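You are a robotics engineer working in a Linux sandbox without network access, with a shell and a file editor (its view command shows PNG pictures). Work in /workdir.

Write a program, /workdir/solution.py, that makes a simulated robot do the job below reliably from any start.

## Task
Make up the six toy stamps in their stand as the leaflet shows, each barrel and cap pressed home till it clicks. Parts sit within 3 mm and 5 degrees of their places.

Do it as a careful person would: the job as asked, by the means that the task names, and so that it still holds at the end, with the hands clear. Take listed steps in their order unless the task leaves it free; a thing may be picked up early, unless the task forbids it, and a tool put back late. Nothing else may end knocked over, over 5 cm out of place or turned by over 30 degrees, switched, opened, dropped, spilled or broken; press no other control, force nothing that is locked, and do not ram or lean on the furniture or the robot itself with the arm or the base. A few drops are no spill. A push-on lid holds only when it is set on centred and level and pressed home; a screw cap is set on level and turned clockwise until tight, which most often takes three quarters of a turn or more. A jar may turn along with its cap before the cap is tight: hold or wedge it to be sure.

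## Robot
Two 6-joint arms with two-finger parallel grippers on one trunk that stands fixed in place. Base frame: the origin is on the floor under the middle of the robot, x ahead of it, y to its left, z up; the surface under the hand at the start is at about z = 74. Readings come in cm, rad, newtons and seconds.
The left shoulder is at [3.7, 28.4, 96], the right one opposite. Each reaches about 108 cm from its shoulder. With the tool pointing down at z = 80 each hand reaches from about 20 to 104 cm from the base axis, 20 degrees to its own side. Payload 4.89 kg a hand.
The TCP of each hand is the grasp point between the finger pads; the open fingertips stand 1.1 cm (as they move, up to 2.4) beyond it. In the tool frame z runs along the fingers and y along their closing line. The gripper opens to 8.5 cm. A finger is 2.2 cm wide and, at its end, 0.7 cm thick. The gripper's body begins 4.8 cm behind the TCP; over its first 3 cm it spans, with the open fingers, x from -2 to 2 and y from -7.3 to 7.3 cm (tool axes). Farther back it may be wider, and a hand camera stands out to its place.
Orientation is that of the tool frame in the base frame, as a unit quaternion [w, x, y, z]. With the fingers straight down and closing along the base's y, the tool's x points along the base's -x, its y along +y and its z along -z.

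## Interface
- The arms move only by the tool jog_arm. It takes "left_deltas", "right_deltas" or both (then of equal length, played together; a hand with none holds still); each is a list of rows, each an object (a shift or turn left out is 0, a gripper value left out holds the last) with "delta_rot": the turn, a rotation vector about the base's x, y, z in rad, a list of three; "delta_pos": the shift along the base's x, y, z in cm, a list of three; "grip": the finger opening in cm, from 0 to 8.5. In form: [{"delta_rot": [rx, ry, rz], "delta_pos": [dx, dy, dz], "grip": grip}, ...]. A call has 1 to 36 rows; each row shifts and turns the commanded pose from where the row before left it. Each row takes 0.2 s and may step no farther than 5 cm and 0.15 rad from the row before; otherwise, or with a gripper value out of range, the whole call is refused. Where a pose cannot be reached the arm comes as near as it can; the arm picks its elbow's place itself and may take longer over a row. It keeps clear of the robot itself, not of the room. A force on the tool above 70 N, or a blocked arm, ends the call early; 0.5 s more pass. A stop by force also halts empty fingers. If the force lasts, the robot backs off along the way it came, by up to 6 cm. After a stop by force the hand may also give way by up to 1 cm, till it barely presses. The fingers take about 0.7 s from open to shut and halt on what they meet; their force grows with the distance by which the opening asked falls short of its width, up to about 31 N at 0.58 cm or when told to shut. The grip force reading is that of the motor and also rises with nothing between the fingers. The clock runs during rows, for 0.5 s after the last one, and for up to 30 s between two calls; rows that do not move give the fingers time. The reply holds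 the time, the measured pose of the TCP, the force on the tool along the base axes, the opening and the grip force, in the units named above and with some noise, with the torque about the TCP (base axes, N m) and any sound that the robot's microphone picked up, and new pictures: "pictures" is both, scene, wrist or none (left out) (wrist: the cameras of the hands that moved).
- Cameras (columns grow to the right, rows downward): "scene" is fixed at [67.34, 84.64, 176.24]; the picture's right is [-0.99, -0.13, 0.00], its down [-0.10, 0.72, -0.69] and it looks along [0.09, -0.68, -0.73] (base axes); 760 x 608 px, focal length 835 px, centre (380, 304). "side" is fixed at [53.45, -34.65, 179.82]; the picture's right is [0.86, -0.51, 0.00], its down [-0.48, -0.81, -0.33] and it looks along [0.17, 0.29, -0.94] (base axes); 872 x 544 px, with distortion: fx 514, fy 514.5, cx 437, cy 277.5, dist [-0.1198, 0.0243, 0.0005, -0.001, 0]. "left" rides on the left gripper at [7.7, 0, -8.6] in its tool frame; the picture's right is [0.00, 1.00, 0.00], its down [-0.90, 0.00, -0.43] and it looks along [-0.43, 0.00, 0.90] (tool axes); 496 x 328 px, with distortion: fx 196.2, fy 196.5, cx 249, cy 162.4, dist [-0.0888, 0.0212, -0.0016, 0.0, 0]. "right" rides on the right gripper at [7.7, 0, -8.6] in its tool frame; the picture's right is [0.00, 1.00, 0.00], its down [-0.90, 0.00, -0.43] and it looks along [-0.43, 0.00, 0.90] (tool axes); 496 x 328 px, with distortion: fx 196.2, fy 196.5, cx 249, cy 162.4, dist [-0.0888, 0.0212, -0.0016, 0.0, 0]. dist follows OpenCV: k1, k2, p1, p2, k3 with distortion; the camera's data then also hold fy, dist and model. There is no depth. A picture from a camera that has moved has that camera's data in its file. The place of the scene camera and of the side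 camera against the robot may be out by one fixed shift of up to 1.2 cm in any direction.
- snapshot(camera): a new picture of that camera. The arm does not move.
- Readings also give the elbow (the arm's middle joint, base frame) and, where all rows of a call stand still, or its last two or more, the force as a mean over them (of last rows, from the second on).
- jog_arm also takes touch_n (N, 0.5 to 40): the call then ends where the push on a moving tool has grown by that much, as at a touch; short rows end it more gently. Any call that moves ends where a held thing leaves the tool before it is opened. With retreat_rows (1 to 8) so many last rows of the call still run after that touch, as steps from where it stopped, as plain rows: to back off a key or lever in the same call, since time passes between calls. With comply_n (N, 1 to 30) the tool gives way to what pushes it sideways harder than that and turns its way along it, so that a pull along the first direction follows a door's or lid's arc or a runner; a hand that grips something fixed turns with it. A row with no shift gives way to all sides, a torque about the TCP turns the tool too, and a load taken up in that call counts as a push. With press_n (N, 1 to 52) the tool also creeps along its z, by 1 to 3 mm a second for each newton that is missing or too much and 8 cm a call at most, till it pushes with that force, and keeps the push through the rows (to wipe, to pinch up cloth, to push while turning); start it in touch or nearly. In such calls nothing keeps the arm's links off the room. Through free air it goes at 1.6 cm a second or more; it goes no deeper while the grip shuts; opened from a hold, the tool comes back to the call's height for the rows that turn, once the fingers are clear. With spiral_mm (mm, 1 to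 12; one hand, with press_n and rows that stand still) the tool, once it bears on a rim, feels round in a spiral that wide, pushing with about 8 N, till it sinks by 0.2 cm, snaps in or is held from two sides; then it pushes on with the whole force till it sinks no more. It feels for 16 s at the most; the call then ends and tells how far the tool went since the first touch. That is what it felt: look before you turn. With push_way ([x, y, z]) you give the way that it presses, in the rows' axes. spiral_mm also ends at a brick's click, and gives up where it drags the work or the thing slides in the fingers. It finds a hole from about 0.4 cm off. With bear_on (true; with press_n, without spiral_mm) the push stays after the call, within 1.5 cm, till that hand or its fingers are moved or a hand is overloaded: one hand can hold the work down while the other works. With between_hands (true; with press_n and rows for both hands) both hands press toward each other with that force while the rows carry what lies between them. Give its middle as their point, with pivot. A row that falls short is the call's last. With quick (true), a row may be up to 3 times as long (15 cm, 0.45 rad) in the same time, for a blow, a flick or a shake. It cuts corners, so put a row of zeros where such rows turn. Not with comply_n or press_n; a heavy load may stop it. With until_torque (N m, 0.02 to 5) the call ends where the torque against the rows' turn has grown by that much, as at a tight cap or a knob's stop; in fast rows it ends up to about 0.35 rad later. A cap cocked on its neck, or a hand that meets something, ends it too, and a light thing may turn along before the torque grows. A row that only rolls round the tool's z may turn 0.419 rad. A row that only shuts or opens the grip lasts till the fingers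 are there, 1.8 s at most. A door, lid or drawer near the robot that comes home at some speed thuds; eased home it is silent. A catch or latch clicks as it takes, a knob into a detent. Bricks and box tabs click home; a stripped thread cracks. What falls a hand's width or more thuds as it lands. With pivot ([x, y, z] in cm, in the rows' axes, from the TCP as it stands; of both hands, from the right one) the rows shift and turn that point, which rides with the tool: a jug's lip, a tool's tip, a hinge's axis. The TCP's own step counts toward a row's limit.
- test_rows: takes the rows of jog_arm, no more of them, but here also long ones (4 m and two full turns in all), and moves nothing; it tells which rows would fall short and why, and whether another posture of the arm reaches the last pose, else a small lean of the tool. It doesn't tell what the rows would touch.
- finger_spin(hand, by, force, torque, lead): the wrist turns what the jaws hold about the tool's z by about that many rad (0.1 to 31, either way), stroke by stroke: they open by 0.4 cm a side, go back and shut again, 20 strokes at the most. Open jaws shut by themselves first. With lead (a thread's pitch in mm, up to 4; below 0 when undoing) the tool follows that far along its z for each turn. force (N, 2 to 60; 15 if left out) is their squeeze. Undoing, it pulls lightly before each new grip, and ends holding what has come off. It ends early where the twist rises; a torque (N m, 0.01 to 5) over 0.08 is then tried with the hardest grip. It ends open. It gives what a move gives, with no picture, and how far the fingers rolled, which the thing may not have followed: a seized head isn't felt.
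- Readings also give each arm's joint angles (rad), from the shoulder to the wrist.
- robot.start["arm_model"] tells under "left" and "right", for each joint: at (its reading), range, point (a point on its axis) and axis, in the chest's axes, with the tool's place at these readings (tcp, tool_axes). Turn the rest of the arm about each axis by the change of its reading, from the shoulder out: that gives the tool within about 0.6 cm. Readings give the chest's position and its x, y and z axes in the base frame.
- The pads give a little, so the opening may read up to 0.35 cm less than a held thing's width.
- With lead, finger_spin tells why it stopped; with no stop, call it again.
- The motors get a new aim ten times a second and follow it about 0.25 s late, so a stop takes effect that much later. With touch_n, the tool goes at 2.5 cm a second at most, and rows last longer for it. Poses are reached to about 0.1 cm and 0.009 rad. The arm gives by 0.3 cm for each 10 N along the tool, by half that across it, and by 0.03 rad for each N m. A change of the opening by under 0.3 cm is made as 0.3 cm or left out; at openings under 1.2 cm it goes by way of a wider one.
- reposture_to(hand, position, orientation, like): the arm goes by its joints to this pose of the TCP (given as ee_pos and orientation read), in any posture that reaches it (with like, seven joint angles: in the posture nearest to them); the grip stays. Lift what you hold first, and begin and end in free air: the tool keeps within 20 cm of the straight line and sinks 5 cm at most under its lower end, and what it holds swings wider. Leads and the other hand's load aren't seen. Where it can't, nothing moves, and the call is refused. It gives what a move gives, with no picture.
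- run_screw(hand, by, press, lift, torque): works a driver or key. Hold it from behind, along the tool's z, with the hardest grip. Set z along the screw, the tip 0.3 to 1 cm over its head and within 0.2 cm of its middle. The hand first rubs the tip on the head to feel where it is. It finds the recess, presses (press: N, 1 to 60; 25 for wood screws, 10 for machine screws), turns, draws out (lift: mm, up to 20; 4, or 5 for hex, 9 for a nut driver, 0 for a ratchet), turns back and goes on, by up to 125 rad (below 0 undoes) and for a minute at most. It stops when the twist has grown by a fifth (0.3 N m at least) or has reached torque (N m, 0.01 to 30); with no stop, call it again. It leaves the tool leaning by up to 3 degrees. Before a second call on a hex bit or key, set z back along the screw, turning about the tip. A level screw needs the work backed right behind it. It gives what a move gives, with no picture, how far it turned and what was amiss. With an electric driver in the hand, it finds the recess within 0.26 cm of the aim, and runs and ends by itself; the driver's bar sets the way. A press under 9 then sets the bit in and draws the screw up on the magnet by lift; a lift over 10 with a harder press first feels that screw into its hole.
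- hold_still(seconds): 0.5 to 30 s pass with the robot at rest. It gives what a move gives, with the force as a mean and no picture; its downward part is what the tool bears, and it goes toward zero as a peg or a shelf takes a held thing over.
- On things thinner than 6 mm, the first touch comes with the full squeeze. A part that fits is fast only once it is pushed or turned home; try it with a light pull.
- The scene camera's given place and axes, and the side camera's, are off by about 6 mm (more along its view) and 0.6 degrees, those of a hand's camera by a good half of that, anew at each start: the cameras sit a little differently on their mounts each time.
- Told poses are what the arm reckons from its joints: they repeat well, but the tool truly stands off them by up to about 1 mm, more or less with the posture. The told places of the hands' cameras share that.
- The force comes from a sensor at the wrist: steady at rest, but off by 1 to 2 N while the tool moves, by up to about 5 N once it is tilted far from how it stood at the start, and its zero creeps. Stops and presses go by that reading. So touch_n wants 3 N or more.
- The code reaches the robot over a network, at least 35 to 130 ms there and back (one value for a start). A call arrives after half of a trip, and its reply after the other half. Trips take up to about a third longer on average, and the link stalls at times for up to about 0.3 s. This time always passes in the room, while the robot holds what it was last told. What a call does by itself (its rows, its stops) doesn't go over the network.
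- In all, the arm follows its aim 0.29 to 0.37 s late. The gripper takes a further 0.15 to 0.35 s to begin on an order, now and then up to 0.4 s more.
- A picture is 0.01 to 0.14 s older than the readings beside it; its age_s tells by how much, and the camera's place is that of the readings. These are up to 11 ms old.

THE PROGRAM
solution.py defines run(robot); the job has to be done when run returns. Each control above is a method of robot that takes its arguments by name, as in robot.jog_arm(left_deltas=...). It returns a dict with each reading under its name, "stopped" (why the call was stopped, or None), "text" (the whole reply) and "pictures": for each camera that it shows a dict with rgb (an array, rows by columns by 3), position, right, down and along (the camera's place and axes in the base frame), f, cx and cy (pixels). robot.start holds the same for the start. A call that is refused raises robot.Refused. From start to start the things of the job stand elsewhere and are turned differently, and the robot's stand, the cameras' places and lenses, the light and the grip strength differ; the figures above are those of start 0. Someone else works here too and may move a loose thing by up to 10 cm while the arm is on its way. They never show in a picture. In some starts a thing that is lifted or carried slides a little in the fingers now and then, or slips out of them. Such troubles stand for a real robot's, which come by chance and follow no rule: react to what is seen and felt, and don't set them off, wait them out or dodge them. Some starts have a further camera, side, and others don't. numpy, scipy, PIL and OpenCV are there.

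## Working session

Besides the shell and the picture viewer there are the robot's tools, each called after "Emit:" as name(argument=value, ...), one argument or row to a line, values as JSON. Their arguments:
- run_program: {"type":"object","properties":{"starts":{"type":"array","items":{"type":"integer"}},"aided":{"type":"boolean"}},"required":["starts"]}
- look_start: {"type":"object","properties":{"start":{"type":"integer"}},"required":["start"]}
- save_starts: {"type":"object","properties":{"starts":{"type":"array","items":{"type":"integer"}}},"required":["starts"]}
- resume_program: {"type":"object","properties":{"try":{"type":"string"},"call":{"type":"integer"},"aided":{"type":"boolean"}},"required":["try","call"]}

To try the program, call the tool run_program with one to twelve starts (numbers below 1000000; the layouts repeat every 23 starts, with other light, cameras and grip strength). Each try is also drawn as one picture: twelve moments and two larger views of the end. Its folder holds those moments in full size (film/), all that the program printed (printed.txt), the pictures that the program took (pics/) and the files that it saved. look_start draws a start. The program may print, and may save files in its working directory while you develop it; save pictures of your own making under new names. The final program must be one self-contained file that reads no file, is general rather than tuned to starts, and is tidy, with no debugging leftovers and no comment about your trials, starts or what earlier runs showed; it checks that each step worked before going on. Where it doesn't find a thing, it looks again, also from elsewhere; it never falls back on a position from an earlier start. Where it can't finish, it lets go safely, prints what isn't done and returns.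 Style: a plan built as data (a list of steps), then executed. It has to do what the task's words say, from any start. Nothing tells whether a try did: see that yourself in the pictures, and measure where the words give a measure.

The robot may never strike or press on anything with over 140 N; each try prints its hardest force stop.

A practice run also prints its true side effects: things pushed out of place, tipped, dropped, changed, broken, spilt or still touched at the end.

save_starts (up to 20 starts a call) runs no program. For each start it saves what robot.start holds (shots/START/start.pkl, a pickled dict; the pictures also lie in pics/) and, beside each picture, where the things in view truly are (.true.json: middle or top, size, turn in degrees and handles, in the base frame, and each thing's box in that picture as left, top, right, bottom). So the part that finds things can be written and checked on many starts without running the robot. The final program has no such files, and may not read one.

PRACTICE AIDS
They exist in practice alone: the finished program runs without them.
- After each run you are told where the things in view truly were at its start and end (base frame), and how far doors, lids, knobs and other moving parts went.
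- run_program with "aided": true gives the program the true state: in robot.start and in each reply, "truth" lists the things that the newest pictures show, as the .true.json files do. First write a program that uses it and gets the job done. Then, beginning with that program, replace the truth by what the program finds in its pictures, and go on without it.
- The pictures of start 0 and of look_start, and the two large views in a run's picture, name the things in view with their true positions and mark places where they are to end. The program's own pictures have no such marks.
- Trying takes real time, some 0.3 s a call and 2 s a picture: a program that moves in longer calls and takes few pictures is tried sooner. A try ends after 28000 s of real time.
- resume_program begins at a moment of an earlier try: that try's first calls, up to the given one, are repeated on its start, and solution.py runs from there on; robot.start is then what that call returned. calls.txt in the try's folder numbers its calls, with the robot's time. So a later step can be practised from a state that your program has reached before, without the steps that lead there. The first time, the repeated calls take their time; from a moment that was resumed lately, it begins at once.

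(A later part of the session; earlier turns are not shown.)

```bash
cd /workdir; cat src/f_arm.py src/g_plan.py
```

```text
# ----------------------------------------------------------------------------- the arms

Held = namedtuple("Held", "kind colour pose width")  # the pose is the part's in the tool's frame

MAX_REACH, MAX_ROLL, MAX_TILT = 81.3, 164, 58
HOVER = 4.5  # how far a hand waits above the place where it is to work
DOWN, NO_LOAD = turn(Y, 180), np.zeros((0, 3))
JOINT_BALL = np.concatenate([[-Z], circle(7) * 0.6 - 0.8 * Z, circle(12) * 0.95 - 0.3 * Z]) * 6.3


def hand_points(opening):
    """Points that cover the hand in the tool's frame, and the height that each should keep above things."""
    boxes = [(box, 0.75, 0.1) if i % 4 < 2 else (box, 1.5, 0.4) for i, box in enumerate(finger_boxes(opening))]
    clouds = [(box_skin(*box, spacing), berth) for box, spacing, berth in boxes + [(b, 2, 0.6) for b in BODY_BOXES]]
    return np.concatenate([c for c, _ in clouds]), np.concatenate([np.full(len(c), berth) for c, berth in clouds])


class Arm:
    """One arm: where it can go, how it gets there, and what its hand sees, feels and holds."""

    def __init__(self, robot, name, world):
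        self.robot, self.name, self.world = robot, name, world
        self.side = 1 if name == "left" else -1
        self.shoulder = np.array([6, 42 * self.side, 96.0])
        self.rest = shift([52, 42 * self.side, 100]) @ DOWN
        self.mount, self.grey = MOUNT, None
        self.held, self.clicks = None, 0
        self.take_in(robot.start)

    def take_in(self, reply):
        w, *xyz = reply[self.name + "_orientation"]
        self.tool = frame(*Rotation.from_quat([*xyz, w]).as_matrix().T, np.array(reply[self.name + "_ee_pos"]))
        self.opening, self.reply = reply[self.name + "_gripper_width"], reply
        sounds = [line for line in reply.get("text", "").splitlines() if line.startswith("heard")]
        self.clicks += any("snap" in line or "click" in line for line in sounds)

    @property
    def load(self):
        return carry(self.held.pose, SHAPES[self.held.kind].hull) if self.held else NO_LOAD

    # ---- kinematics

    def wrist(self, places, axes):
        """The wrist's joints from the hand to the forearm's end, and the direction of its middle link."""
        centre = places - 24.2 * axes
        away = centre - self.shoulder
        bearing = np.radians(heading(away)) + self.side * np.arcsin(13.4 / np.maximum(norm(away[..., :2]), 14))
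        hinge = np.stack([-np.sin(bearing), np.cos(bearing), 0 * bearing], axis=-1)
        link = unit(np.cross(axes, hinge))
        joints = [centre] + [centre - 10 * link + self.side * offset * hinge for offset in (0, 6.7, 13.4)]
        return np.stack(joints, axis=-2), link

    def reach(self, tools):
        return norm(self.wrist(place_of(tools), axis_of(tools))[0][..., -1, :] - self.shoulder)

    def roll(self, tools):
        link = self.wrist(place_of(tools), axis_of(tools))[1]
        return np.degrees(np.arctan2(dot(link, tools[..., :3, 1]), -dot(link, tools[..., :3, 0])))

    def between(self, start, goal, shares):
        """Poses on the way from start to goal, the last joint turning straight from one angle to the other."""
        def mixed(of):
            return np.multiply.outer(1 - shares, of(start)) + np.multiply.outer(shares, of(goal))
        places, axes, rolls = mixed(place_of), unit(mixed(axis_of)), mixed(self.roll)
        link = self.wrist(places, axes)[1]
        return frame(-link, np.cross(link, axes), axes, places) @ turn(Z, rolls)

    def headroom(self, tools, opening, relief, load):
        """For each height map and pose, how far the hand, its wrist and its load could sink."""
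        points, berth = hand_points(opening)
        joints = self.wrist(place_of(tools), axis_of(tools))[0]
        hand = carry(tools, points) - Z * berth[:, None]
        cloud = np.concatenate([hand, carry(tools, load), (joints[:, :, None] + JOINT_BALL).reshape(len(tools), -1, 3)], 1)
        rows, columns = cells(cloud)
        return (cloud[..., 2] - relief[:, rows, columns]).min(-1)

    def cost(self, tools, opening, relief, wanted=True, lift=HOVER, load=NO_LOAD):
        """How awkward each pose is for this arm; infinite where it is out of reach or meets something."""
        reach = np.maximum(self.reach(tools), self.reach(shift(Z * lift) @ tools))
        roll, tilt = np.abs(self.roll(tools)), angle(axis_of(tools), -Z)
        across = -self.side * tools[..., 1, 3] + np.maximum(24.2 * self.side * tools[..., 1, 2], 0)
        able = wanted & (reach < MAX_REACH - 0.6) & (roll < MAX_ROLL) & (tilt < MAX_TILT) & (across < 24)
        costs = np.full(able.shape, np.inf)
        if able.any():
            free = self.headroom(tools[able], opening, relief, load) > 0
            costs[able] = np.array([np.inf, 3.0, 0.8, 0.0])[free.sum(0)]
        return (costs + ramp(reach, MAX_REACH - 4, MAX_REACH) + ramp(roll, 120, MAX_ROLL) + (roll / 200) ** 2
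                + 2 * ramp(tilt, 45, MAX_TILT) + ramp(across, 0, 24))

    def effort(self, tools):
        """A small cost for the way from here to each pose."""
        return np.abs(self.roll(tools) - self.roll(self.tool)) / 400 + norm(place_of(tools) - place_of(self.tool)) / 80

    # ---- motion

    def play(self, rows, **options):
        """Run rows in one call; gives the reason for an early end, and checks that the load is still held."""
        try:
            self.take_in(self.robot.jog_arm(**{self.name + "_deltas": rows}, **options))
        except self.robot.Refused as refusal:
            raise Trouble(f"a move was refused: {refusal}") from refusal
        if self.held and self.opening < self.held.width - 0.55:
            held, self.held = self.held, None
            raise Trouble(f"the {held.colour} {held.kind} is no longer between the fingers")
        return self.reply["stopped"]

    def follow(self, path, opening=None, opening_from=0):
        """Go through the poses of a path; the opening, if given, is set from the given pose on."""
        poses = np.concatenate([[self.tool], path])
        steps = zip(np.diff(place_of(poses), axis=0), rotation_between(poses[:-1], poses[1:]))
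        rows = [{"delta_pos": move.tolist(), "delta_rot": spin.tolist()} for move, spin in steps]
        if opening is not None and abs(opening - self.opening) > 0.15:
            rows[opening_from]["grip"] = opening
        for first in range(0, len(rows), 36):
            if stopped := self.play(rows[first:first + 36]):
                raise Trouble(f"the {self.name} arm was stopped: {stopped}")

    def leg(self, start, goal, pace=4.4):
        """A path that starts and ends gently, no step longer than the pace or than a row may turn."""
        fine = self.between(start, goal, np.linspace(0, 1, 21))
        effort = max(norm(place_of(goal) - place_of(start)) / pace, 20 * norm(rotation_between(fine[:-1], fine[1:])).max() / 0.135)
        time = np.linspace(0, 1, int(1.5 * effort) + 2)[1:]
        return self.between(start, goal, time * time * (3 - 2 * time))

    def move(self, goal, pace=1.5):
        """Go straight to a pose near by."""
        self.follow(self.leg(self.tool, goal, pace))

    def raised(self, tool, height):
        """The pose lifted to a height, if it is lower, and drawn in as far as the arm needs."""
        tool = shift(Z * max(height - tool[2, 3], 0)) @ tool
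        while self.reach(tool) > MAX_REACH:
            tool = shift(0.2 * unit((self.shoulder - place_of(tool)) * [1, 1, 0])) @ tool
        return tool

    def travel(self, goal, opening=None):
        """Go up, across at a height that clears everything, and down to the goal."""
        sweep, relief = self.between(self.tool, goal, np.linspace(0, 1, 50)), self.world.relief()[-1:]
        room = np.minimum(*(self.headroom(sweep, width, relief, self.load)[0]
                            for width in (self.opening, self.opening if opening is None else opening)))
        height = (sweep[:, 2, 3] - room).max() + 1.2
        up, over = self.raised(self.tool, height), self.raised(goal, height)
        rise = self.leg(self.tool, up, 2.5)
        self.follow(np.concatenate([rise, self.leg(up, over), self.leg(over, goal, 2.5)]), opening, len(rise))
        if norm(place_of(goal) - place_of(self.tool)) > 0.2:
            self.move(goal)
        if opening is not None and abs(opening - self.opening) > 0.3:
            self.set_fingers(opening)

    def lift(self, height=HOVER):
        self.move(self.raised(self.tool, self.tool[2, 3] + height))

    def feel(self, goal, force, beyond=0.0, step=0.12):
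        """Sink to the goal and so far beyond it, unless the push grows by the force first; tells whether it did."""
        x, y, z = place_of(goal) - place_of(self.tool) - Z * beyond
        count = min(int(abs(z) / step) + 1, 34)
        rows = [{"delta_pos": [x, y, z / count]}] + [{"delta_pos": [0, 0, z / count]}] * (count - 1)
        return bool(self.play(rows + [{}, {}], touch_n=force))

    def set_fingers(self, opening):
        self.play([{"grip": opening}, {}])

    def park(self):
        if norm(place_of(self.tool) - place_of(self.rest)) > 1:
            self.travel(self.rest)

    def look(self):
        self.play([{}], pictures="wrist")
        view = View(self.reply["pictures"][self.name], self.tool, self.opening, self.mount, self.world.mat, self.grey)
        self.grey = view.grey
        return view


# ----------------------------------------------------------------------------- choosing holds and viewpoints

Grip = namedtuple("Grip", "width holds penalties")  # holds are poses of the tool in the part's frame
Move = namedtuple("Move", "cost arm width hold stop")  # stop is a pose on the mat, or None to go straight home

SPINS = turn(Z, np.arange(0, 360, 12))
SLACK, SQUEEZE = 1.0, 0.8  # how far the fingers open beyond a part's width, and are asked to shut within it
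DETOUR = 3.5  # the cost of setting a part down on the way to take it anew


def wall_grip(kind, width, wall, lowest):
    """Holds across a part at every lean to its axis, the pads covering as much of its wall as they can.

    The pads keep off the table however the part rests, and above the given height when it is upright.
    """
    shape, leans, holds = SHAPES[kind], np.arange(-174, 181, 6), []
    ends = lattice(np.arange(-1.5, 1.5, 0.05), [0], np.arange(-2.2, 2.2, 0.05)).reshape(-1, 3)
    line = np.linspace(*wall, 20)[:, None] * Z
    for lean in leans:
        tool = turn(Y, 180 - lean)
        x, _, z = (ends[:, None] + PAD_HALF * np.outer([-1, 1], tool[:3, 0])).T
        too_deep = ((z < lowest) & (abs(lean) <= 60) | (z > shape.half - 0.3) & (abs(lean) >= 120)
                    | (x * np.sign(lean) > shape.radius - 0.4) & (30 <= abs(lean) <= 150))
        across, _, along = ((line - ends[:, None]) @ tool[:3, :3]).T
        cover = np.sqrt(np.maximum(np.minimum(PAD_HALF - np.abs(across), -along), 0)).sum(0)
        holds.append(shift(ends[np.argmax(cover * ~too_deep.any(0))]) @ tool @ shift(-Z * tip_reach(width)))
    penalties = np.zeros(len(leans)) if kind == "barrel" else (np.clip(leans, -60, 60) / np.where(leans > 0, 25, 35)) ** 2
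    return Grip(width, np.array(holds), penalties)


END_GRIP = Grip(4.5, np.array([frame(-side * Y, -side * Z, X, X * (1.0 - tip_reach(4.5))) for side in (-1, 1)]), np.full(2, 2.0))
FINGERTIPS = Grip(0, np.array([turn(Y, 180 - lean) @ shift([-PAD_HALF * np.sign(lean), 0, -tip_reach(0)])
                               for lean in range(-24, 25, 6)]), np.abs(np.arange(-24, 25, 6)) / 12)
GRIPS = {"cup": [wall_grip("cup", 3.3, (-0.82, 0.82), -0.05)],
         "barrel": [wall_grip("barrel", 3.25, (-1.1, 1.43), -0.95), END_GRIP],
         "cap": [wall_grip("cap", 3.0, (-0.69, 0.63), -0.42)]}


def cheapest(costs, lack):
    """The index of the least cost; if all are infinite, the trouble names what is lacking."""
    if not np.isfinite(np.min(costs, initial=np.inf)):
        raise Trouble(f"there is no {lack}")
    return np.unravel_index(np.argmin(costs), np.shape(costs))


def free_spots(relief, count=4):
    """Places on the mat with room round them, some way apart."""
    room = cv2.distanceTransform((np.abs(relief[0] - MAT_Z) < 0.05).astype(np.uint8), cv2.DIST_L2, 5) * CELL
    merit, spots = np.where(room > 2.8, np.minimum(room, 6) - 0.06 * norm(SPOTS - WORKSPACE[:2, 3] + [6, 0]), -np.inf), []
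    while len(spots) < count and np.isfinite(merit.max()):
        spots.append(np.r_[SPOTS[np.unravel_index(merit.argmax(), merit.shape)], MAT_Z])
        merit[norm(SPOTS - spots[-1][:2]) < 9] = -np.inf
    return spots


def plan_move(world, arms, thing):
    """The best way to take a part: to bring it home at once, or to set it down first where it can be taken better."""
    kind, grips, relief = thing.kind, GRIPS[thing.kind], world.relief([thing])

    def costs(arm, grip, pose, relief):
        """For each hold and spin, how awkward it is to have the hand round the part at this pose."""
        tools = pose @ SPINS @ grip.holds[:, None]
        slant = np.abs(90 - angle(tools[..., :3, 1], Z))
        return arm.cost(tools, grip.width + SLACK, relief, slant < 20) + (slant / 10) ** 2

    def best(arm, grip, totals, stop):
        totals = totals + grip.penalties[:, None]
        hold, spin = np.unravel_index(totals.argmin(), totals.shape)
        return Move(totals.min(), arm, grip.width, SPINS[spin] @ grip.holds[hold], stop)

    def straight(pose, turns):
        """The best move home for a part that may arrive there in so many turns about its axis."""
        if kind == "cap" and angle(axis_of(pose), Z) > 35:
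            return Move(np.inf, *[None] * 4)
        moves = [best(arm, grips[0], costs(arm, grips[0], pose, relief)
                      + np.tile(at_home.reshape(len(at_home), turns, -1).min(1), turns), None)
                 for arm, at_home in zip(arms, home_costs)]
        return min(moves, key=lambda move: move.cost)
    home, home_relief = world.seat(thing.colour) @ shift(Z * HOME[kind]), world.relief([thing, thing.colour])
    home_costs = [costs(arm, grips[0], home, home_relief) for arm in arms]
    moves = [straight(thing.pose, symmetry(kind, thing.colour))]
    if moves[0].cost > DETOUR + 1:
        takes = [(arm, grip, costs(arm, grip, thing.pose, relief)) for arm in arms for grip in grips]
        for spot in free_spots(relief):
            for stance, rest in RESTS[kind]:
                if stance == USUAL_STANCE[kind] or stance == 90 and angle(axis_of(thing.pose), Z) > 135:
                    stop = shift(spot) @ rest
                    onward = DETOUR + min(straight(stop, len(SPINS)).cost, 20)
                    moves += [best(arm, grip, take + costs(arm, grip, stop, relief).min(1)[:, None] + onward, stop)
                              for arm, grip, take in takes if np.isfinite(take.min())]
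    return moves[cheapest([move.cost for move in moves], f"room to take the {thing.colour} {kind}")[0]]


def plan_on_stamp(world, arms, colour, grip, poses):
    """The best arm and hold for work on a stamp, in which the hand goes through all the poses."""
    relief, holds = world.relief([colour]), SPINS @ grip.holds[:, None]
    costs = [np.max([arm.cost(pose @ holds, grip.width + SLACK, relief) for pose in poses], axis=0)
             + grip.penalties[:, None] + arm.effort(poses[0] @ holds) for arm in arms]
    arm, hold, spin = cheapest(costs, f"room for a hand over the {colour} stamp")
    return arms[arm], holds[hold, spin]


def view_cost(eyes, point, relief):
    """How poor a view of the point each place gives, by its slant and by what stands in between."""
    towards = unit(eyes - point)
    line = point + towards[..., None, :] * np.arange(3.5, 10)[:, None]
    hidden = (line[..., 2] < relief[-1][cells(line)]).any(-1)
    return ((angle(towards, Z) - 22) / 18) ** 2 + 2 * hidden


def vantage(world, arms, point, earlier=None):
    """An arm and a pose from which its camera has a close look at the point, other than an earlier view's."""
    relief, costs, poses = world.relief(), [], []
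    for arm in arms:
        leans = turn(unit(np.cross(point - arm.shoulder, Z)), np.arange(0, 37, 12))
        tools = shift(point) @ leans[:, None] @ SPINS @ DOWN @ shift([-1.24, 0, -9.3])
        eyes = place_of(tools @ arm.mount)
        repeat = 0 if earlier is None else 2 * ramp(angle(eyes - point, place_of(earlier.pose) - point), 35, 15)
        costs.append(arm.cost(tools, WIDE_OPEN, relief, lift=0) + view_cost(eyes, point, relief) + arm.effort(tools) + repeat)
        poses.append(tools)
    arm, lean, spin = cheapest(costs, f"place from which to look at {point.round()}")
    return arms[arm], poses[arm][lean, spin]


def seat_vantage(world, arm, goal, point):
    """A pose near the goal, turned like it, from which the camera sees the point past the hand and its load."""
    offsets = lattice(np.arange(-6, 6.1, 1.5), np.arange(-6, 6.1, 1.5), [3.5, 6, 8.5]).reshape(-1, 3)
    tools, relief = shift(offsets) @ goal, world.relief()
    seen = carry(inv(tools @ arm.mount), point[None])
    own = carry(inv(arm.mount), np.concatenate([arm.load, hand_points(arm.opening)[0]]))
    free = angle(seen, own[own[:, 2] > 3]).min(1) - np.degrees(1.8 / norm(seen[:, 0]))
    costs = (arm.cost(tools, arm.opening, relief, lift=0, load=arm.load) + 0.5 * view_cost(place_of(tools @ arm.mount), point, relief)
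             + 4 * ramp(free, 1.5, -10) + 4 * ramp(angle(seen[:, 0], Z), 24, 36) + norm(offsets) / 8)
    return tools[cheapest(costs, "place from which to see the seat")]
```

```bash
cd /workdir; cat src/h_job.py
```

```text
# ----------------------------------------------------------------------------- the work

ENTRY = {"cup": 0.7, "barrel": 1.12, "cap": 0.82}  # how far above home each part meets the rim of its seat
TOUCH, CAP_PUSH, PRESSES = 4, 16, (24, 36)  # newtons
TRIES = 6


class Job:
    """The steps of the plan, each of which checks its own outcome."""

    def __init__(self, robot):
        self.world = World()
        self.arms = [Arm(robot, name, self.world) for name in ("left", "right")]
        self.surveys = 0

    def use(self, arm):
        """Clear the table for one arm."""
        for other in self.arms:
            if other is not arm:
                other.park()

    # ---- looking

    def survey(self):
        """For each arm, views of its half of the table, from other places each time."""
        x, y, yaw = ((0, 0, 0), (4, -5, -60), (-3, -2, 45))[self.surveys % 3]
        self.surveys += 1
        views = {}
        for arm in self.arms:
            self.use(arm)
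            views[arm] = []
            for ahead, aside in ((66, 40), (66, 21), (66, 2), (83, 2), (83, 21), (83, 40)):
                arm.travel(arm.raised(shift([ahead + x, arm.side * (aside + y), 95]) @ turn(Z, arm.side * yaw) @ DOWN, 0))
                views[arm].append(arm.look())
        return views

    def get_bearings(self):
        """Find mat and stand, calibrate both hand cameras on the stand, and map the table."""
        world, surveys = self.world, self.survey()
        views = sum(surveys.values(), [])
        mat, mat_contrast = find_slab(views, MAT_HALF, MAT_Z, "mat", "wood")
        stand, stand_contrast = find_slab(views, STAND_HALF, STAND_Z, "wood", "mat")
        if min(mat_contrast, stand_contrast) < 0.8:
            raise Trouble("the mat and the stand were not both seen")
        world.mat, found = mat, []
        for arm in reversed(self.arms):
            self.use(arm)
            round_stand = [surveys[arm][2]]
            for yaw, pitch, distance in ((-75, 0, 21), (0, 0, 21), (75, 0, 21), (0, 25, 24)):
                camera = shift(place_of(stand)) @ turn(Z, yaw) @ turn(Y, -pitch) @ DOWN
                arm.travel(arm.raised(camera @ shift(-place_of(MOUNT) - distance * axis_of(MOUNT)), 0))
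                round_stand.append(arm.look())
            arm.mount, stand, share = calibrate(round_stand, stand)
            if share < 0.5:
                raise Trouble(f"the {arm.name} camera saw too little of the stand's edges")
            found.append(place_of(stand))
            views += round_stand[1:]
            for view in surveys[arm] + round_stand:
                view.pose = view.tool @ arm.mount
        world.stand = shift(np.mean(found, 0) - place_of(stand)) @ stand
        world.mat = fit_slab(views, MAT_EDGES, mat, [1, 1, 2], (8, 4, 2))[0]
        world.map_fixed(views)
        for view in views:
            world.update(view)

    def look_at(self, point, earlier=None):
        arm, tool = vantage(self.world, self.arms, point, earlier)
        self.use(arm)
        arm.travel(tool)
        return arm.look()

    def find(self, kind, colour):
        """The part as a close look shows it now; the likeliest things of its colour are looked at first."""
        world, tried = self.world, []

        def untried():
            return [thing for thing in world.things if thing.colour == colour
                    and all(norm(place_of(thing.pose) - point) > 2.5 for point in tried)]
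        while untried():
            likeliest = max(untried(), key=lambda thing: 2 * thing.guesses.get(kind, [0])[0] - thing.score)
            tried.append(place_of(likeliest.pose))
            view = self.look_at(tried[-1], likeliest.view)
            world.update(view, colour)
            for thing in world.things:
                if (thing.view is view and (thing.kind, thing.colour) == (kind, colour) and thing.score > 0.42
                        and norm(place_of(thing.pose) - tried[-1]) < 2.5):
                    return self.measure(thing)
        for view in sum(self.survey().values(), []):
            world.update(view, colour)
        raise Trouble(f"the {colour} {kind} was not found")

    def measure(self, thing):
        """Settle the tilt of a part that may lie across an edge with a second look, and read a cap's picture."""
        kind, colour, pose, views = thing.kind, thing.colour, thing.pose, [thing.view]
        if self.world.uneven(place_of(pose)):
            views.append(self.look_at(place_of(pose), thing.view))
            clear = [self.world.sight(view, place_of(pose), [thing]) for view in views]
            pose, share = fit_shape(clear, SHAPES[kind], colour, pose, [0.5, 0.5, 0.4, 8, 8, 8], (7, 4, 2, 2))
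            if share < 0.4:
                raise Trouble(f"two looks at the {colour} {kind} did not agree")
        if kind == "cap" and angle(axis_of(pose), Z) < 35:
            pose = read_label(views[-1], colour, pose)
        thing.guesses = {kind: (thing.score, pose)}
        return thing

    def examine_load(self, arm, view):
        """Measure how the part lies between the fingers now."""
        kind, colour, expected, _ = arm.held
        shape, expected = SHAPES[kind], view.tool @ expected
        patch = Patch(view, colour, place_of(expected))

        def fitted(start, spread):
            pose, share = fit_shape([view], shape, colour, start, spread, axes=view.tool)
            return 0.7 * patch.match(shape, pose)[0] + 0.3 * share, pose
        score, pose = fitted(expected, [0.1, 0.05, 0.1, 0.5, 2, 0.5])
        if score < 0.75:
            slips = lattice([-0.6, 0, 0.6], [0], [-0.5, 0, 0.6, 1.2], [0], [-24, -12, 0, 12, 24], [0]).reshape(-1, 6)
            starts = sorted((view.tool @ nudge(inv(view.tool) @ expected, slip) for slip in slips),
                            key=lambda start: -patch.match(shape, start)[0])
            slid = max((fitted(start, [0.3, 0.05, 0.3, 1, 8, 1]) for start in starts[:5]), key=lambda fit: fit[0])
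            score, pose = slid if slid[0] > score + 0.05 else (score, pose)
        if score < 0.4:
            raise Trouble(f"the {colour} {kind} was not made out between the fingers")
        arm.held = arm.held._replace(pose=inv(view.tool) @ pose)

    def find_seat(self, arm, view, kind, colour):
        """The seat as this view shows it: by the stand's edges for a cup, else by what stands in the hole."""
        world, seat = self.world, self.world.seat(colour)
        view = view.behind([carry(view.tool, arm.load)])
        if kind == "cup":
            view = view.behind([carry(pose, shape.hull * 1.1) for shape, pose in world.solids(world.things)])
            stand, share = fit_slab([view], STAND_EDGES, world.stand, [0.2, 0.2, 0.2], (5, 3, 2))
            seat = stand @ shift(HOLES[colour])
        else:
            view = world.sight(view, place_of(seat) + Z * HOME[kind], [colour])
            below = STACKS[KINDS[KINDS.index(kind) - 1]]
            seat, share = fit_shape([view], below, colour, seat, [0.2, 0.2, 0.02, LOCKED, LOCKED, LOCKED])
        if share < 0.3:
            raise Trouble(f"the seat of the {colour} {kind} was not seen where it should be")
        return seat

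    def inspect(self, kind, colour):
        """Look at a stamp; gives the pose of this part if it is seen upright on its seat, else None."""
        seat = self.world.seat(colour)
        point = place_of(seat) + Z * HOME[kind]
        view = self.world.sight(self.look_at(point), point, [colour])
        patch, scores = Patch(view, colour, point), {}
        for top in KINDS[max(KINDS.index(kind) - 1, 0):KINDS.index(kind) + 1]:
            pose, share = fit_shape([view], STACKS[top], colour, seat, [0.2, 0.2, 0.05, LOCKED, LOCKED, LOCKED])
            scores[top] = 0.7 * patch.match(STACKS[top], pose)[0] + 0.3 * share
        if scores[kind] < max(0.5, *scores.values()) or norm(place_of(pose) - place_of(seat)) > 0.45:
            return None
        pose = pose @ shift(Z * HOME[kind])
        return read_label(view, colour, pose) if kind == "cap" else pose

    # ---- handling

    def clasp(self, arm, kind, colour, pose, hold, width):
        """Sink from above the part, and shut the fingers on it."""
        if arm.feel(pose @ hold, TOUCH + 1, step=0.4):
            raise Trouble(f"the fingers met something on the way down to the {colour} {kind}")
        arm.set_fingers(width - SQUEEZE)
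        if abs(arm.opening - width) > 0.35:
            reading = arm.opening
            arm.set_fingers(max(width, reading) + SLACK)
            raise Trouble(f"the fingers shut to {reading:.1f} cm, which is not the width of the {colour} {kind}")
        arm.held = Held(kind, colour, inv(hold), width)

    def take(self, thing, move):
        """Pick a part up, after a last look has shown that it is still there and the way is still free."""
        world, arm, tool, point = self.world, move.arm, thing.pose @ move.hold, place_of(thing.pose)
        self.use(arm)
        arm.travel(shift(Z * HOVER) @ tool, move.width + SLACK)
        view = arm.look()
        clear = world.sight(view, point, [thing])
        pose, share = fit_shape([clear], SHAPES[thing.kind], thing.colour, thing.pose, [0.2, 0.2, 0.1, 1, 1, 4])
        moved = share < 0.25 or norm(place_of(pose) - point) > 0.45
        world.update(view if moved else view.behind([carry(thing.pose, SHAPES[thing.kind].hull * 1.3)]))
        if moved or np.isinf(arm.cost(tool[None], arm.opening, world.relief([thing]))[0]):
            raise Trouble(f"the {thing.colour} {thing.kind}, or something beside it, has moved")
        self.clasp(arm, thing.kind, thing.colour, thing.pose, move.hold, move.width)
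        world.things = [other for other in world.things if other is not thing]
        arm.lift()

    def goal_for(self, arm, targets, without=(), penalties=0):
        """The best pose of the tool that brings its load to one of the targets."""
        tools = targets @ inv(arm.held.pose)
        costs = arm.cost(tools, arm.held.width + SLACK, self.world.relief(without))
        return tools[cheapest(costs + penalties + arm.effort(tools),
                              f"room to set the {arm.held.colour} {arm.held.kind} down as it is held")]

    def let_go(self, arm):
        width, arm.held = arm.held.width, None
        arm.set_fingers(width + SLACK)
        arm.lift()

    def set_down(self, arm, stops, penalties=0):
        """Put the load down on the mat, in the best of the given poses."""
        kind, colour = arm.held[:2]
        goal = self.goal_for(arm, stops[:, None] @ SPINS, penalties=penalties)
        arm.travel(shift(Z * 1.2) @ goal)
        arm.feel(goal, TOUCH, beyond=1.3)
        self.world.things.append(Thing(colour, {kind: (1.0, arm.tool @ arm.held.pose)}))
        self.let_go(arm)

    def insert(self, arm):
        """Line the load up with its seat by sight, and lower it till it is felt to be in."""
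        kind, colour = arm.held[:2]
        ways = shift(Z * HOME[kind]) @ SPINS[::len(SPINS) // symmetry(kind, colour)]
        seat = self.world.seat(colour)
        for attempt in range(3):
            goal = self.goal_for(arm, seat @ ways, [colour])
            mouth = place_of(seat) + Z * (HOME[kind] + ENTRY[kind] - SHAPES[kind].half)
            arm.travel(seat_vantage(self.world, arm, goal, mouth))
            view = arm.look()
            self.examine_load(arm, view)
            seat = self.find_seat(arm, view, kind, colour)
            goal = self.goal_for(arm, seat @ ways, [colour])
            arm.travel(shift(Z * (ENTRY[kind] + 1.7)) @ goal)
            arm.move(shift(Z * (ENTRY[kind] + 0.5)) @ goal, pace=0.8)
            arm.feel(goal, TOUCH, beyond=0.8)
            if arm.tool[2, 3] - goal[2, 3] > 0.25:
                arm.feel(shift(Z * (goal[2, 3] - arm.tool[2, 3])) @ arm.tool, TOUCH + 2, beyond=0.8)
            if attempt and arm.tool[2, 3] - goal[2, 3] > ENTRY[kind] - 0.4:
                arm.play([{}] * 3, press_n=8, spiral_mm=3, push_way=[0, 0, -1])
            if abs(arm.tool[2, 3] - goal[2, 3]) < ENTRY[kind] - 0.4:
                return
            arm.lift(2)
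        raise Trouble(f"the {colour} {kind} did not go into its seat")

    def bring(self, kind, colour):
        """Fetch a part and leave it in its seat; tells whether it has clicked there already."""
        for _ in range(4):
            thing = self.find(kind, colour)
            move = plan_move(self.world, self.arms, thing)
            self.take(thing, move)
            if move.stop is None:
                clicks = move.arm.clicks
                self.insert(move.arm)
                if kind == "cap" and move.arm.clicks == clicks:
                    move.arm.feel(move.arm.tool, CAP_PUSH, beyond=1.8)
                self.let_go(move.arm)
                return move.arm.clicks > clicks
            self.examine_load(move.arm, move.arm.look())
            self.set_down(move.arm, move.stop[None])
        raise Trouble(f"no hold was found in which the {colour} {kind} can go home")

    def press(self, kind, colour, pose):
        """Press a seated part home with the shut fingertips, till it clicks or is felt to be down."""
        top = shift([*pose[:2, 3], self.world.seat(colour)[2, 3] + STACKS[kind].half])
        arm, hold = plan_on_stamp(self.world, self.arms, colour, FINGERTIPS, [top])
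        home = top @ hold
        self.use(arm)
        arm.travel(shift(Z * 1.2) @ home, 0)
        clicks = arm.clicks
        for force in PRESSES:
            arm.feel(home, force, beyond=0.6 + 0.07 * force)
            gap = arm.tool[2, 3] - home[2, 3]
            arm.lift(1.2 - gap)
            if arm.clicks > clicks:
                return
        if abs(gap) > 0.1:
            raise Trouble(f"the {colour} {kind} did not click and stands {gap:.2f} cm off its height")

    def true_up(self, colour, pose):
        """Turn a finished stamp in its hole till its picture is upright."""
        for _ in range(3):
            error = wrap(heading(pose[:3, 0]) - heading(self.world.stand[:3, 0]), 360 / symmetry("cap", colour))
            if abs(error) < 2:
                return
            grip, upright = GRIPS["cap"][0], pose @ turn(Z, -error)
            arm, hold = plan_on_stamp(self.world, self.arms, colour, grip, [pose, upright])
            self.use(arm)
            arm.travel(shift(Z * HOVER) @ pose @ hold, grip.width + SLACK)
            self.clasp(arm, "cap", colour, pose, hold, grip.width)
            arm.move(upright @ hold)
            self.let_go(arm)
            if (pose := self.inspect("cap", colour)) is None:
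                raise Trouble(f"the {colour} cap is no longer on its stamp")
        raise Trouble(f"the picture on the {colour} cap stays crooked")

    def fit(self, kind, colour, again):
        """Put one part in its place: seated, pressed home and, if it is a cap, upright."""
        world, count = self.world, KINDS.index(kind) + 1
        pose, clicked = self.inspect(kind, colour) if again else None, False
        if pose is None:
            world.built[colour] = count - 1
            clicked = self.bring(kind, colour)
            world.built[colour] = count
            if (pose := self.inspect(kind, colour)) is None:
                raise Trouble(f"the {colour} {kind} is not seen upright on its seat")
        world.built[colour] = count
        if kind != "cup" and not clicked:
            self.press(kind, colour, pose)
            pose = self.inspect(kind, colour) if kind == "cap" else pose
        if kind == "cap":
            self.true_up(colour, pose)

    def recover(self):
        """After trouble, get the hands clear and lay down whatever they still hold."""
        for arm in self.arms:
            if norm(place_of(arm.tool) - place_of(arm.rest)) > 1:
                with suppress(Trouble):
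                    arm.lift()
            if arm.held:
                kind = arm.held.kind
                with suppress(Trouble):
                    self.examine_load(arm, arm.look())
                stops = [(shift(spot) @ rest, 5.0 * (stance != USUAL_STANCE[kind]))
                         for spot in free_spots(self.world.relief()) for stance, rest in RESTS[kind]]
                with suppress(Trouble):
                    self.set_down(arm, np.array([stop for stop, _ in stops]), np.array([[odd] for _, odd in stops]))


def run(robot):
    job = Job(robot)
    job.get_bearings()
    for kind, colour in PLAN:
        for attempt in range(TRIES):
            try:
                job.fit(kind, colour, attempt > 0)
                break
            except Trouble as trouble:
                print(f"{colour} {kind}: {trouble}")
                job.recover()
        else:
            print("not done:", kind, colour)
            break
    job.use(None)
```

```bash
cd /workdir; for f in dev/trace.py dev/rec.py dev/tr.sh dev/pics.py dev/loads.py dev/load.py dev/t_plan.py dev/mk_hand.py dev/t_hand0.py; do echo "=== $f"; cat $f; done; ls dev runs; ls runs/013_start4 | head -20
```

```text
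=== dev/trace.py

# ---- development trace ----
import time as _t, builtins as _b
def _r(x,n=2): return np.round(np.array(x,float),n).tolist()
def _wrap(cls,name,say):
    f=getattr(cls,name)
    def g(s,*a,**k):
        out=f(s,*a,**k)
        try: m=say(s,out,*a,**k)
        except Exception as e: m=repr(e)
        if m: _log(f'{name}: {m}')
        return out
    setattr(cls,name,g)
_N=[0]; _LOG=open('trace.txt','w')
def _log(m): _LOG.write(f'[{_N[0]}] {m}\n'); _LOG.flush()
def print(*a): _b.print(f'[{_N[0]}]',*a); _log('!!! '+' '.join(map(str,a)))
def _P(p): return f'{_r(place_of(p))} tilt {angle(axis_of(p),Z):.1f} ax {heading(axis_of(p)):.0f} x {heading(p[:3,0]):.1f}'
_play=Arm.play
def _pl(s,rows,**k):
    _N[0]+=1
    try: return _play(s,rows,**k)
    finally:
        r=s.reply; ex=[l[:75] for l in r['text'].split('\n') if not l.startswith(('left','right','chest','clock','picture'))]
        if 'touch_n' in k or 'press_n' in k or r['stopped'] or ex: _log(f"   {s.name} {k} z {s.tool[2,3]:.2f} F {r[s.name+'_ft_force']} w {s.opening} {ex}"[:330])
Arm.play=_pl
_wrap(Job,'get_bearings',lambda s,o,*a:f'stand {_P(s.world.stand)} mat {_P(s.world.mat)} things {len(s.world.things)}')
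_wrap(Job,'find',lambda s,o,k,c:f'{c} {k} {o.score:.2f} {_P(o.pose)}')
_pm=plan_move
def plan_move(w,a,t):
    m=_pm(w,a,t); T=t.pose@m.hold
    lean=angle(axis_of(m.hold),-Z)*np.sign(np.cross(axis_of(m.hold),-Z)@m.hold[:3,1])
    _log(f'plan: {m.cost:.1f} {m.arm.name} w{m.width} lean {lean:.0f} tilt {angle(axis_of(T),-Z):.0f} roll {m.arm.roll(T):.0f} stop {None if m.stop is None else _r(place_of(m.stop),0)}'); return m
_ex=Job.examine_load
def _e(s,arm,view):
    b=arm.held.pose; _ex(s,arm,view); a=arm.held.pose
    _log(f'load: {arm.held.colour} {arm.held.kind} d {_r(place_of(a)-place_of(b))} rot {_r(np.degrees(rotation_between(b,a)),1)} world {_P(view.tool@a)}')
Job.examine_load=_e
_wrap(Job,'find_seat',lambda s,o,arm,v,k,c:f'{_r(place_of(o)-place_of(s.world.seat(c)))}')
_wrap(Job,'inspect',lambda s,o,k,c:f'{c} {k} '+('None' if o is None else _P(o)+f' off {_r(place_of(o)-place_of(s.world.seat(c))-Z*HOME[k])}'))
_wrap(Job,'fit',lambda s,o,k,c,*a:f'===== {c} {k} done t={s.arms[0].reply.get("clock")},{s.arms[1].reply.get("clock")} cpu {_t.process_time():.0f}')
=== dev/rec.py

# ---- development recorder ----
import pickle as _pk
class _Rec:
    def __init__(s, robot):
        s.r = robot; s.Refused = robot.Refused; s.start = robot.start
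        s.f = open('log.pkl', 'wb'); s.put('start', {}, robot.start); s.n = 0
    def put(s, name, kw, r):
        _pk.dump((name, kw, r), s.f); s.f.flush()
    def __getattr__(s, name):
        def call(**kw):
            r = getattr(s.r, name)(**kw); s.n += 1; s.put(name, kw, r); return r
        return call
_run = run
def run(robot):
    _run(_Rec(robot))
=== dev/tr.sh
#!/bin/bash
# tr.sh run from to
sed -e 's/stopped in row/row/; s/(left hand)//; s/(right hand)//; s/: the force on the tool changed by as much[^"'"'"']*//' /workdir/runs/$1/trace.txt | awk -v a=$2 -v b=$3 -F'[][]' '$2>=a && $2<=b' | cut -c1-${4:-190}
=== dev/pics.py
import sys; sys.path.insert(0,'/workdir/dev')
from util import *
ims=[]
for a in sys.argv[1:]:
    run,calls=a.split(':'); L=log(run)
    for i in calls.split(','):
        r=L[int(i)][2]; ims.append(list(r['pictures'].values())[0]['rgb'])
sheet(ims,3 if len(ims)>4 else 2,'/workdir/v/a.png',1 if len(ims)>4 else 1.4)
=== dev/loads.py
import sys,re; sys.path.insert(0,'/workdir/dev')
from util import *
np.set_printoptions(suppress=True,precision=2)
thr=float(sys.argv[1]); E=[]
for run in sys.argv[2:]:
    L=log(run); plan=''
    for line in open(f'/workdir/runs/{run}/trace.txt'):
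        if 'plan:' in line: plan=re.search(r'w\S+ lean \S+',line)[0]
        m=re.match(r'\[(\d+)\] load: (\w+) (\w+) d (\[.*?\]) rot (\[.*?\]) world (\[.*?\]) tilt (\S+)',line)
        if m:
            r=L[int(m[1])][2]; h=list(r['pictures'])[0]; T=tool(r,h)
            t=[t for t in r.get('truth',[]) if t['name'].startswith(m[2]) and t['name'].endswith(m[3])]
            if not t: continue
            d=np.array(eval(m[4])); e=T[:3,:3].T@(np.array(t[0]['centre'])-eval(m[6]))
            E.append((m[3]+('+' if 'lean -' not in plan else '-'),e,d+e,t[0]['tilt']-float(m[7])))
            if np.linalg.norm(d+e)>thr or np.linalg.norm(e)>thr or abs(t[0]['tilt']-float(m[7]))>3: print(run,m[1],m[2],m[3],plan,'fit d',d,'true d',d+e,'rot',m[5],'tilt',m[7],t[0]['tilt'])
for k in sorted(set(e[0] for e in E)):
    e=np.array([np.r_[x[1],x[2]] for x in E if x[0]==k]); print(k,len(e),'err',np.median(e[:,:3],0),e[:,:3].std(0),'true d',np.median(e[:,3:],0),e[:,3:].std(0))
=== dev/load.py
import sys; sys.path.insert(0,'/workdir/dev')
from util import *
import util, glob as _g
for _f in sorted(_g.glob('/workdir/src/[a-z]_*.py')): exec(compile(open(_f).read(),_f,'exec'))
MAT0=shift([80,-3,MAT_Z])
def views(run,mount=None,mat=MAT0):
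    out=[];g={}
    for h,r,p in shots(run):
        v=View(p,tool(r,h),r[h+'_gripper_width'],MOUNT if mount is None else mount[h],mat,g.get(h)); g[h]=v.grey; v.hand=h; v.raw=p['rgb']; out.append(v)
    return out
class Replay:
    class Refused(Exception): pass
    def __init__(s,run,at=0): s.L=log(run); s.start=s.L[0][2]; s.n=at
    def jog_arm(s,**k): s.n+=1; return s.L[s.n][2]
def bearings(run):
    import os
    f=f'/workdir/runs/{run}/bearings.pkl'
    if not os.path.exists(f):
        job=Job(Replay(run)); job.world.update=lambda *a:None; job.get_bearings()
        pickle.dump(({a.name:a.mount for a in job.arms},job.world.stand,job.world.mat,job.world.fixed),open(f,'wb'))
    return pickle.load(open(f,'rb'))
def calviews(run):
    """(call, view, truth) for all pictures of a run"""
    if run.startswith('005'):
        mounts,st,mat=pickle.load(open('/workdir/dev/cal2.pkl','rb'))[int(run.split('start')[1])]
    else: mounts,st,mat,_=bearings(run)
    g={}
    for i,(n,k,r) in enumerate(log(run)):
        for h,p in (r.get('pictures') or {}).items():
            if i and h in mounts:
                v=View(p,tool(r,h),r[h+'_gripper_width'],mounts[h],mat,g.get(h)); g[h]=v.grey; v.hand=h; v.raw=p['rgb']
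                yield i,v,r.get('truth')
=== dev/t_plan.py
exec(open('/workdir/dev/load.py').read())
import time
cal=pickle.load(open('/workdir/dev/cal2.pkl','rb'))
class R: pass
for i in [int(a) for a in sys.argv[1:]]:
    mounts,stands,mat=cal[i]
    V=views(f'005_start{i}',mounts,mat)
    W=World(); W.mat=mat; W.stand=stands['left']
    use=[]
    for h in('left','right'): use+=[v for v in V if v.hand==h][:7]
    W.map_fixed(use)
    for v in use: W.update(v)
    r=R(); r.start=log(f'005_start{i}')[0][2]
    arms=[Arm(r,h,W) for h in('left','right')]
    print('start',i)
    for kind,colour in PLAN:
        c=[t for t in W.things if t.kind==kind and t.colour==colour]
        if c:
            th=max(c,key=lambda t:t.score); t0=time.time()
            try:
                m=plan_move(W,arms,th); T=th.pose@m.hold
                lean=angle(axis_of(m.hold),-Z)*np.sign(np.cross(axis_of(m.hold),-Z)@m.hold[:3,1])*-1
                print(f'  {colour:7}{kind:7}',place_of(th.pose).round(0),f'{m.cost:.1f} {m.arm.name} w{m.width} lean {lean:.0f} tilt {angle(axis_of(T),-Z):.0f} roll {m.arm.roll(T):.0f}',None if m.stop is None else place_of(m.stop).round(0),f'{time.time()-t0:.1f}s')
            except Trouble as e: print('  ',colour,kind,place_of(th.pose).round(0),e)
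            W.things.remove(th)
        W.built[colour]+=1
=== dev/mk_hand.py
exec(open('/workdir/dev/load.py').read())
import re,os
f='dev/handset.pkl'; out=pickle.load(open(f,'rb')) if os.path.exists(f) else []
for run in sys.argv[1:]:
    loads={}
    for line in open(f'/workdir/runs/{run}/trace.txt'):
        if 'plan:' in line: m=re.search(r'w(\S+) lean (\S+)',line); w,lean=float(m[1]),float(m[2]); first=True
        m=re.match(r'\[(\d+)\] load: (\w+) (\w+)',line)
        if m and first: loads[int(m[1])]=(m[2],m[3],w,lean); first=False
    for i,v,T in calviews(run):
        if i in loads:
            c,k,w,lean=loads[i]
            if w==4.5: continue
            hold=GRIPS[k][0].holds[int(round((lean+174)/6))]
            t=[t for t in T if t['name'].startswith(c) and t['name'].endswith(k)]
            if t and k=='cup' and run=='013_start2' and c=='yellow': continue
            v.maps={}
            out.append(dict(run=run,call=i,colour=c,kind=k,lean=lean,pose=inv(hold),truth=t[0] if t else None,view=v.__dict__))
pickle.dump(out,open(f,'wb')); print(len(out))
=== dev/t_hand0.py
exec(open('/workdir/dev/load.py').read())
D=pickle.load(open('dev/handset.pkl','rb')); ims=[]
for d in D:
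    v=View.__new__(View); v.__dict__=d['view']
    if d['kind']!='barrel': continue
    P=v.tool@d['pose']; sh=SHAPES['barrel']; pose,share=fit_shape([v],sh,d['colour'],P,[.1,.05,.1,.5,2,.5],axes=v.tool)
    m=Patch(v,d['colour'],place_of(P)).match(sh,pose)[0]
    u,w=v.project(place_of(P)).round().astype(int)
    a=cv2.resize(v.raw[w-50:w+50,u-40:u+40],None,fx=2,fy=2,interpolation=cv2.INTER_CUBIC)
    l=cv2.resize(np.dstack([v.likeness(d['colour']),v.likeness('white'),1-v.open*1.])[w-50:w+50,u-40:u+40]*255,None,fx=2,fy=2).astype('u1')
    pts,n,g=sh.edges(v,inv(v.pose)@pose,d['colour'])
    for p in v.project(carry(pose,pts)): x,y=((p-[u-40,w-50])*2+.5).round().astype(int); l[y,x]=255
    cv2.putText(a,f"{m:.2f} {share:.2f} {d['lean']:.0f}",(2,12),0,.45,(255,255,255))
    ims.append((.7*m+.3*share,np.hstack([a,l])))
ims.sort(key=lambda x:x[0]); sheet([i[1] for i in ims[:20]],4,'v/a.png')
dev:
build.sh
cal.pkl
cal2.pkl
caps.pkl
collect.py
colstat.py
cupset.pkl
exp1.py
handset.pkl
id0.pkl
id1.pkl
labels.pkl
labset.pkl
load.py
loads.py
mini.py
mk_hand.py
mk_lab.py
old_shape.py
pics.py
rec.py
t_cal.py
t_cl.py
t_cup.py
t_hand0.py
t_id.py
t_id2.py
t_lab.py
t_lab2.py
t_lab3.py
t_lab4.py
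t_lab5.py
t_plan.py
t_shape.py
t_world.py
tr.sh
trace.py
util.py

runs:
003_start0
004_start0
005_start1
005_start11
005_start12
005_start16
005_start18
005_start2
005_start20
005_start21
005_start22
005_start5
005_start6
005_start8
006_start0
007_start0
008_start0
009_start0
010_start0
011_start0
012_start0
013_start1
013_start2
013_start3
013_start4
bearings.pkl
calls.txt
film
film.png
log.pkl
pics
printed.txt
solution.py
trace.txt
```

```bash
cd /workdir; cat dev/t_cup.py; cat dev/t_world.py; cat dev/util.py; grep -n "held thing left" -B6 -A6 runs/013_start4/trace.txt | cut -c1-220
```

```text
exec(open('/workdir/dev/load.py').read())
out=[];ims=[]
for run in sys.argv[1:]:
    for i,v,T in calviews(run):
        for t in T or []:
            c=t['name'].split()[0]; C=np.array(t['centre'])
            if t['name'].endswith('cup') and 15<v.range_to(C)<40 and angle(place_of(v.pose)-C,Z)<50 and (t['tilt']<15 or t['tilt']>165):
                if any(o is not t and norm(np.array(o['centre'])[:2]-C[:2])<1 for o in T) or (C[2]>77 and c=='purple'): continue
                if C[2]>77 and any(o['centre'][2]>79 for o in T if 'cup' not in o['name']) and t['tilt']<15: continue
                if not v.shows(v.project(C+circle(12)*1.9)).all(): continue
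                pose,sh=fit_shape([v],SHAPES['cup'],c,shift(C)@turn(Y,180),[.3,.3,.05,LOCKED,LOCKED,LOCKED])
                st=np.linspace(-1.7,1.7,35)
                rgb=v.read(v.rgb,v.project(place_of(pose)+lattice(st,st,[.9])[:,:,0]))
                out.append((run,i,c,t['tilt']>90,rgb,v.range_to(C),angle(place_of(v.pose)-C,Z)))
pickle.dump(out,open('dev/cupset.pkl','wb')); print(len(out),sum(o[3] for o in out))
exec(open('/workdir/dev/load.py').read())
import time
cal=pickle.load(open('/workdir/dev/cal2.pkl','rb'))
ims=[]
for i in [int(a) for a in sys.argv[1:]]:
    mounts,stands,mat=cal[i]
    V=views(f'005_start{i}',mounts,mat)
    W=World(); W.mat=mat; W.stand=stands['left']
    use=[v for v in V if v.tool[2,3]>85.5 and abs(v.reply_w if hasattr(v,'reply_w') else 0)==0]
    use=[]
    for h in('left','right'): use+=[v for v in V if v.hand==h][:7]
    t=time.time(); W.map_fixed(use); t1=time.time()
    for v in use: W.update(v)
    t2=time.time()
    T=log(f'005_start{i}')[0][2]['truth']; T=T['things'] if isinstance(T,dict) else T
    left=list(W.things); msg=[]
    for t_ in T:
        c=t_['name'].split()[0]; k=t_['name'].split()[-1]
        m=[x for x in left if x.colour==c and norm(place_of(x.pose)[:2]-t_['centre'][:2])<2]
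        if not m: msg.append(f"MISS {c} {k} {t_['centre']}")
        else:
            left.remove(m[0])
            if m[0].kind!=k: msg.append(f"kind {c} {k}->{m[0].kind} {m[0].score:.2f}/{m[0].guesses.get(k,[0])[0]:.2f}")
    print(i,f'{t1-t:.1f} {t2-t1:.1f}s',len(W.things),msg,'extra',[(x.colour,x.kind,round(x.score,2),place_of(x.pose).round(0).tolist()) for x in left])
    R=W.relief()[0]
    im=cv2.applyColorMap(np.clip((R-73)*20,0,255).astype(np.uint8),cv2.COLORMAP_TURBO)[::-1,::-1,::-1]
    ims.append(np.ascontiguousarray(im))
sheet(ims,3,'/workdir/v/relief.png',0.8)
import numpy as np, cv2, json, pickle, glob
from PIL import Image
def K(p): return np.array([[p['f'],0,p['cx']],[0,p.get('fy',p['f']),p['cy']],[0,0,1.]])
def D(p): return np.array(p.get('dist',[0,0,0,0,0]),float)
def Rc(p): return np.array([p['right'],p['down'],p['along']],float)
def rays(p,uv):
    uv=np.array(uv,float).reshape(-1,1,2)
    n=cv2.undistortPointsIter(uv,K(p),D(p),None,None,(3,30,1e-9)).reshape(-1,2)
    return np.c_[n,np.ones(len(n))]@Rc(p)
def onz(p,uv,z):
    d=rays(p,uv); o=np.array(p['position']); return o+d*((z-o[2])/d[:,2:3])
def proj(p,X):
    c=(np.array(X,float).reshape(-1,3)-p['position'])@Rc(p).T
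    return cv2.projectPoints(c,np.zeros(3),np.zeros(3),K(p),D(p))[0].reshape(-1,2)
def tri(obs):
    A=np.zeros((3,3));b=np.zeros(3)
    for p,uv in obs:
        d=rays(p,uv)[0];d/=np.linalg.norm(d);M=np.eye(3)-np.outer(d,d);A+=M;b+=M@p['position']
    return np.linalg.solve(A,b)
def load(png):
    p=json.load(open(png[:-4]+'.json')); p={k:(np.array(v) if isinstance(v,list) else v) for k,v in p.items()}
    p['rgb']=np.array(Image.open(png).convert('RGB')); return p
def start(i): return pickle.load(open(f'/workdir/shots/{i}/start.pkl','rb'))
def truth(i):
    T={}
    for f in glob.glob(f'/workdir/shots/{i}/pics/*.true.json'):
        for t in json.load(open(f))['things']: T[t['name']]=t
    return T
def sheet(ims,cols,path,scale=1):
    ims=[Image.fromarray(m) if isinstance(m,np.ndarray) else m for m in ims]
    if scale!=1: ims=[m.resize((int(m.width*scale),int(m.height*scale)),Image.LANCZOS) for m in ims]
    w=max(m.width for m in ims);h=max(m.height for m in ims)
    W=Image.new('RGB',(w*cols,h*((len(ims)+cols-1)//cols)))
    for i,m in enumerate(ims): W.paste(m,(w*(i%cols),h*(i//cols)))
    W.save(path)
def plane(p,o,ex,ey,w,h,s):
    u,v=np.meshgrid(np.arange(w)/s,np.arange(h)/s)
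    X=np.array(o)+u[...,None]*np.array(ex)+v[...,None]*np.array(ey)
    c=(X-p['position'])@Rc(p).T; z=np.maximum(c[...,2],1e-3); x=c[...,0]/z;y=c[...,1]/z;r=x*x+y*y;d=D(p)
    k=1+d[0]*r+d[1]*r*r
    U=(x*k+2*d[2]*x*y+d[3]*(r+2*x*x))*p['f']+p['cx'];V=(y*k+2*d[3]*x*y+d[2]*(r+2*y*y))*p.get('fy',p['f'])+p['cy']
    return cv2.remap(p['rgb'],U.astype('f4'),V.astype('f4'),cv2.INTER_CUBIC)
def log(run):
    out=[]
    with open(f'/workdir/runs/{run}/log.pkl','rb') as f:
        while True:
            try: out.append(pickle.load(f))
            except EOFError: return out
from scipy.spatial.transform import Rotation as Rot
COLL=[1,2,5,6,8,11,12,16,18,20,21,22]
def tool(r,h):
    q=r[h+'_orientation'];T=np.eye(4);T[:3,:3]=Rot.from_quat([*q[1:],q[0]]).as_matrix();T[:3,3]=r[h+'_ee_pos'];return T
def shots(run):
    return [(h,r,p) for n,k,r in log(run)[1:] for h,p in (r.get('pictures') or {}).items() if h in('left','right')]
129-[324] inspect: purple cup [76.57, -15.94, 77.5] tilt 0.0 ax 0 x 0.1 off [-0.06, -0.0, -0.0]
130-[324] fit: ===== purple cup done t=785.1,789.9 cpu 43
131-[326] find: green barrel 0.75 [83.11, -56.44, 75.58] tilt 93.4 ax 170 x -9.6
132-[326] plan: 7.0 right w4.5 lean 0 tilt 24 roll -94 stop [74.0, 6.0, 76.0]
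133-[329]    right {'touch_n': 5} z 76.75 F [-0.9, 1.6, 0.7] w 5.47 []
134-[332] load: green barrel d [0.01, 0.01, 0.01] rot [0.0, -0.0, -0.0] world [83.11, -56.4, 80.08] tilt 93.7 ax 171 x -6.1
135:[333]    right {} z 82.46 F [-0.4, 1.0, 0.9] w 3.61 ['stopped in row 8 (right hand): the held thing left the tool; the commanded ']
136-[333] !!! green barrel: the green barrel is no longer between the fingers
137-[336] inspect: green barrel None
138-[340] find: green barrel 0.62 [84.72, -48.38, 75.58] tilt 93.4 ax 170 x -9.8
139-[340] plan: 5.2 right w3.25 lean -54 tilt 39 roll -5 stop None
140-[343]    right {'touch_n': 5} z 76.74 F [-1.1, -0.7, 2.2] w 4.28 []
141-[347] load: green barrel d [0.07, 0.0, 0.63] rot [0.3, 22.4, 0.2] world [70.73, 0.35, 82.73] tilt 22.6 ax 109 x -71.6
```

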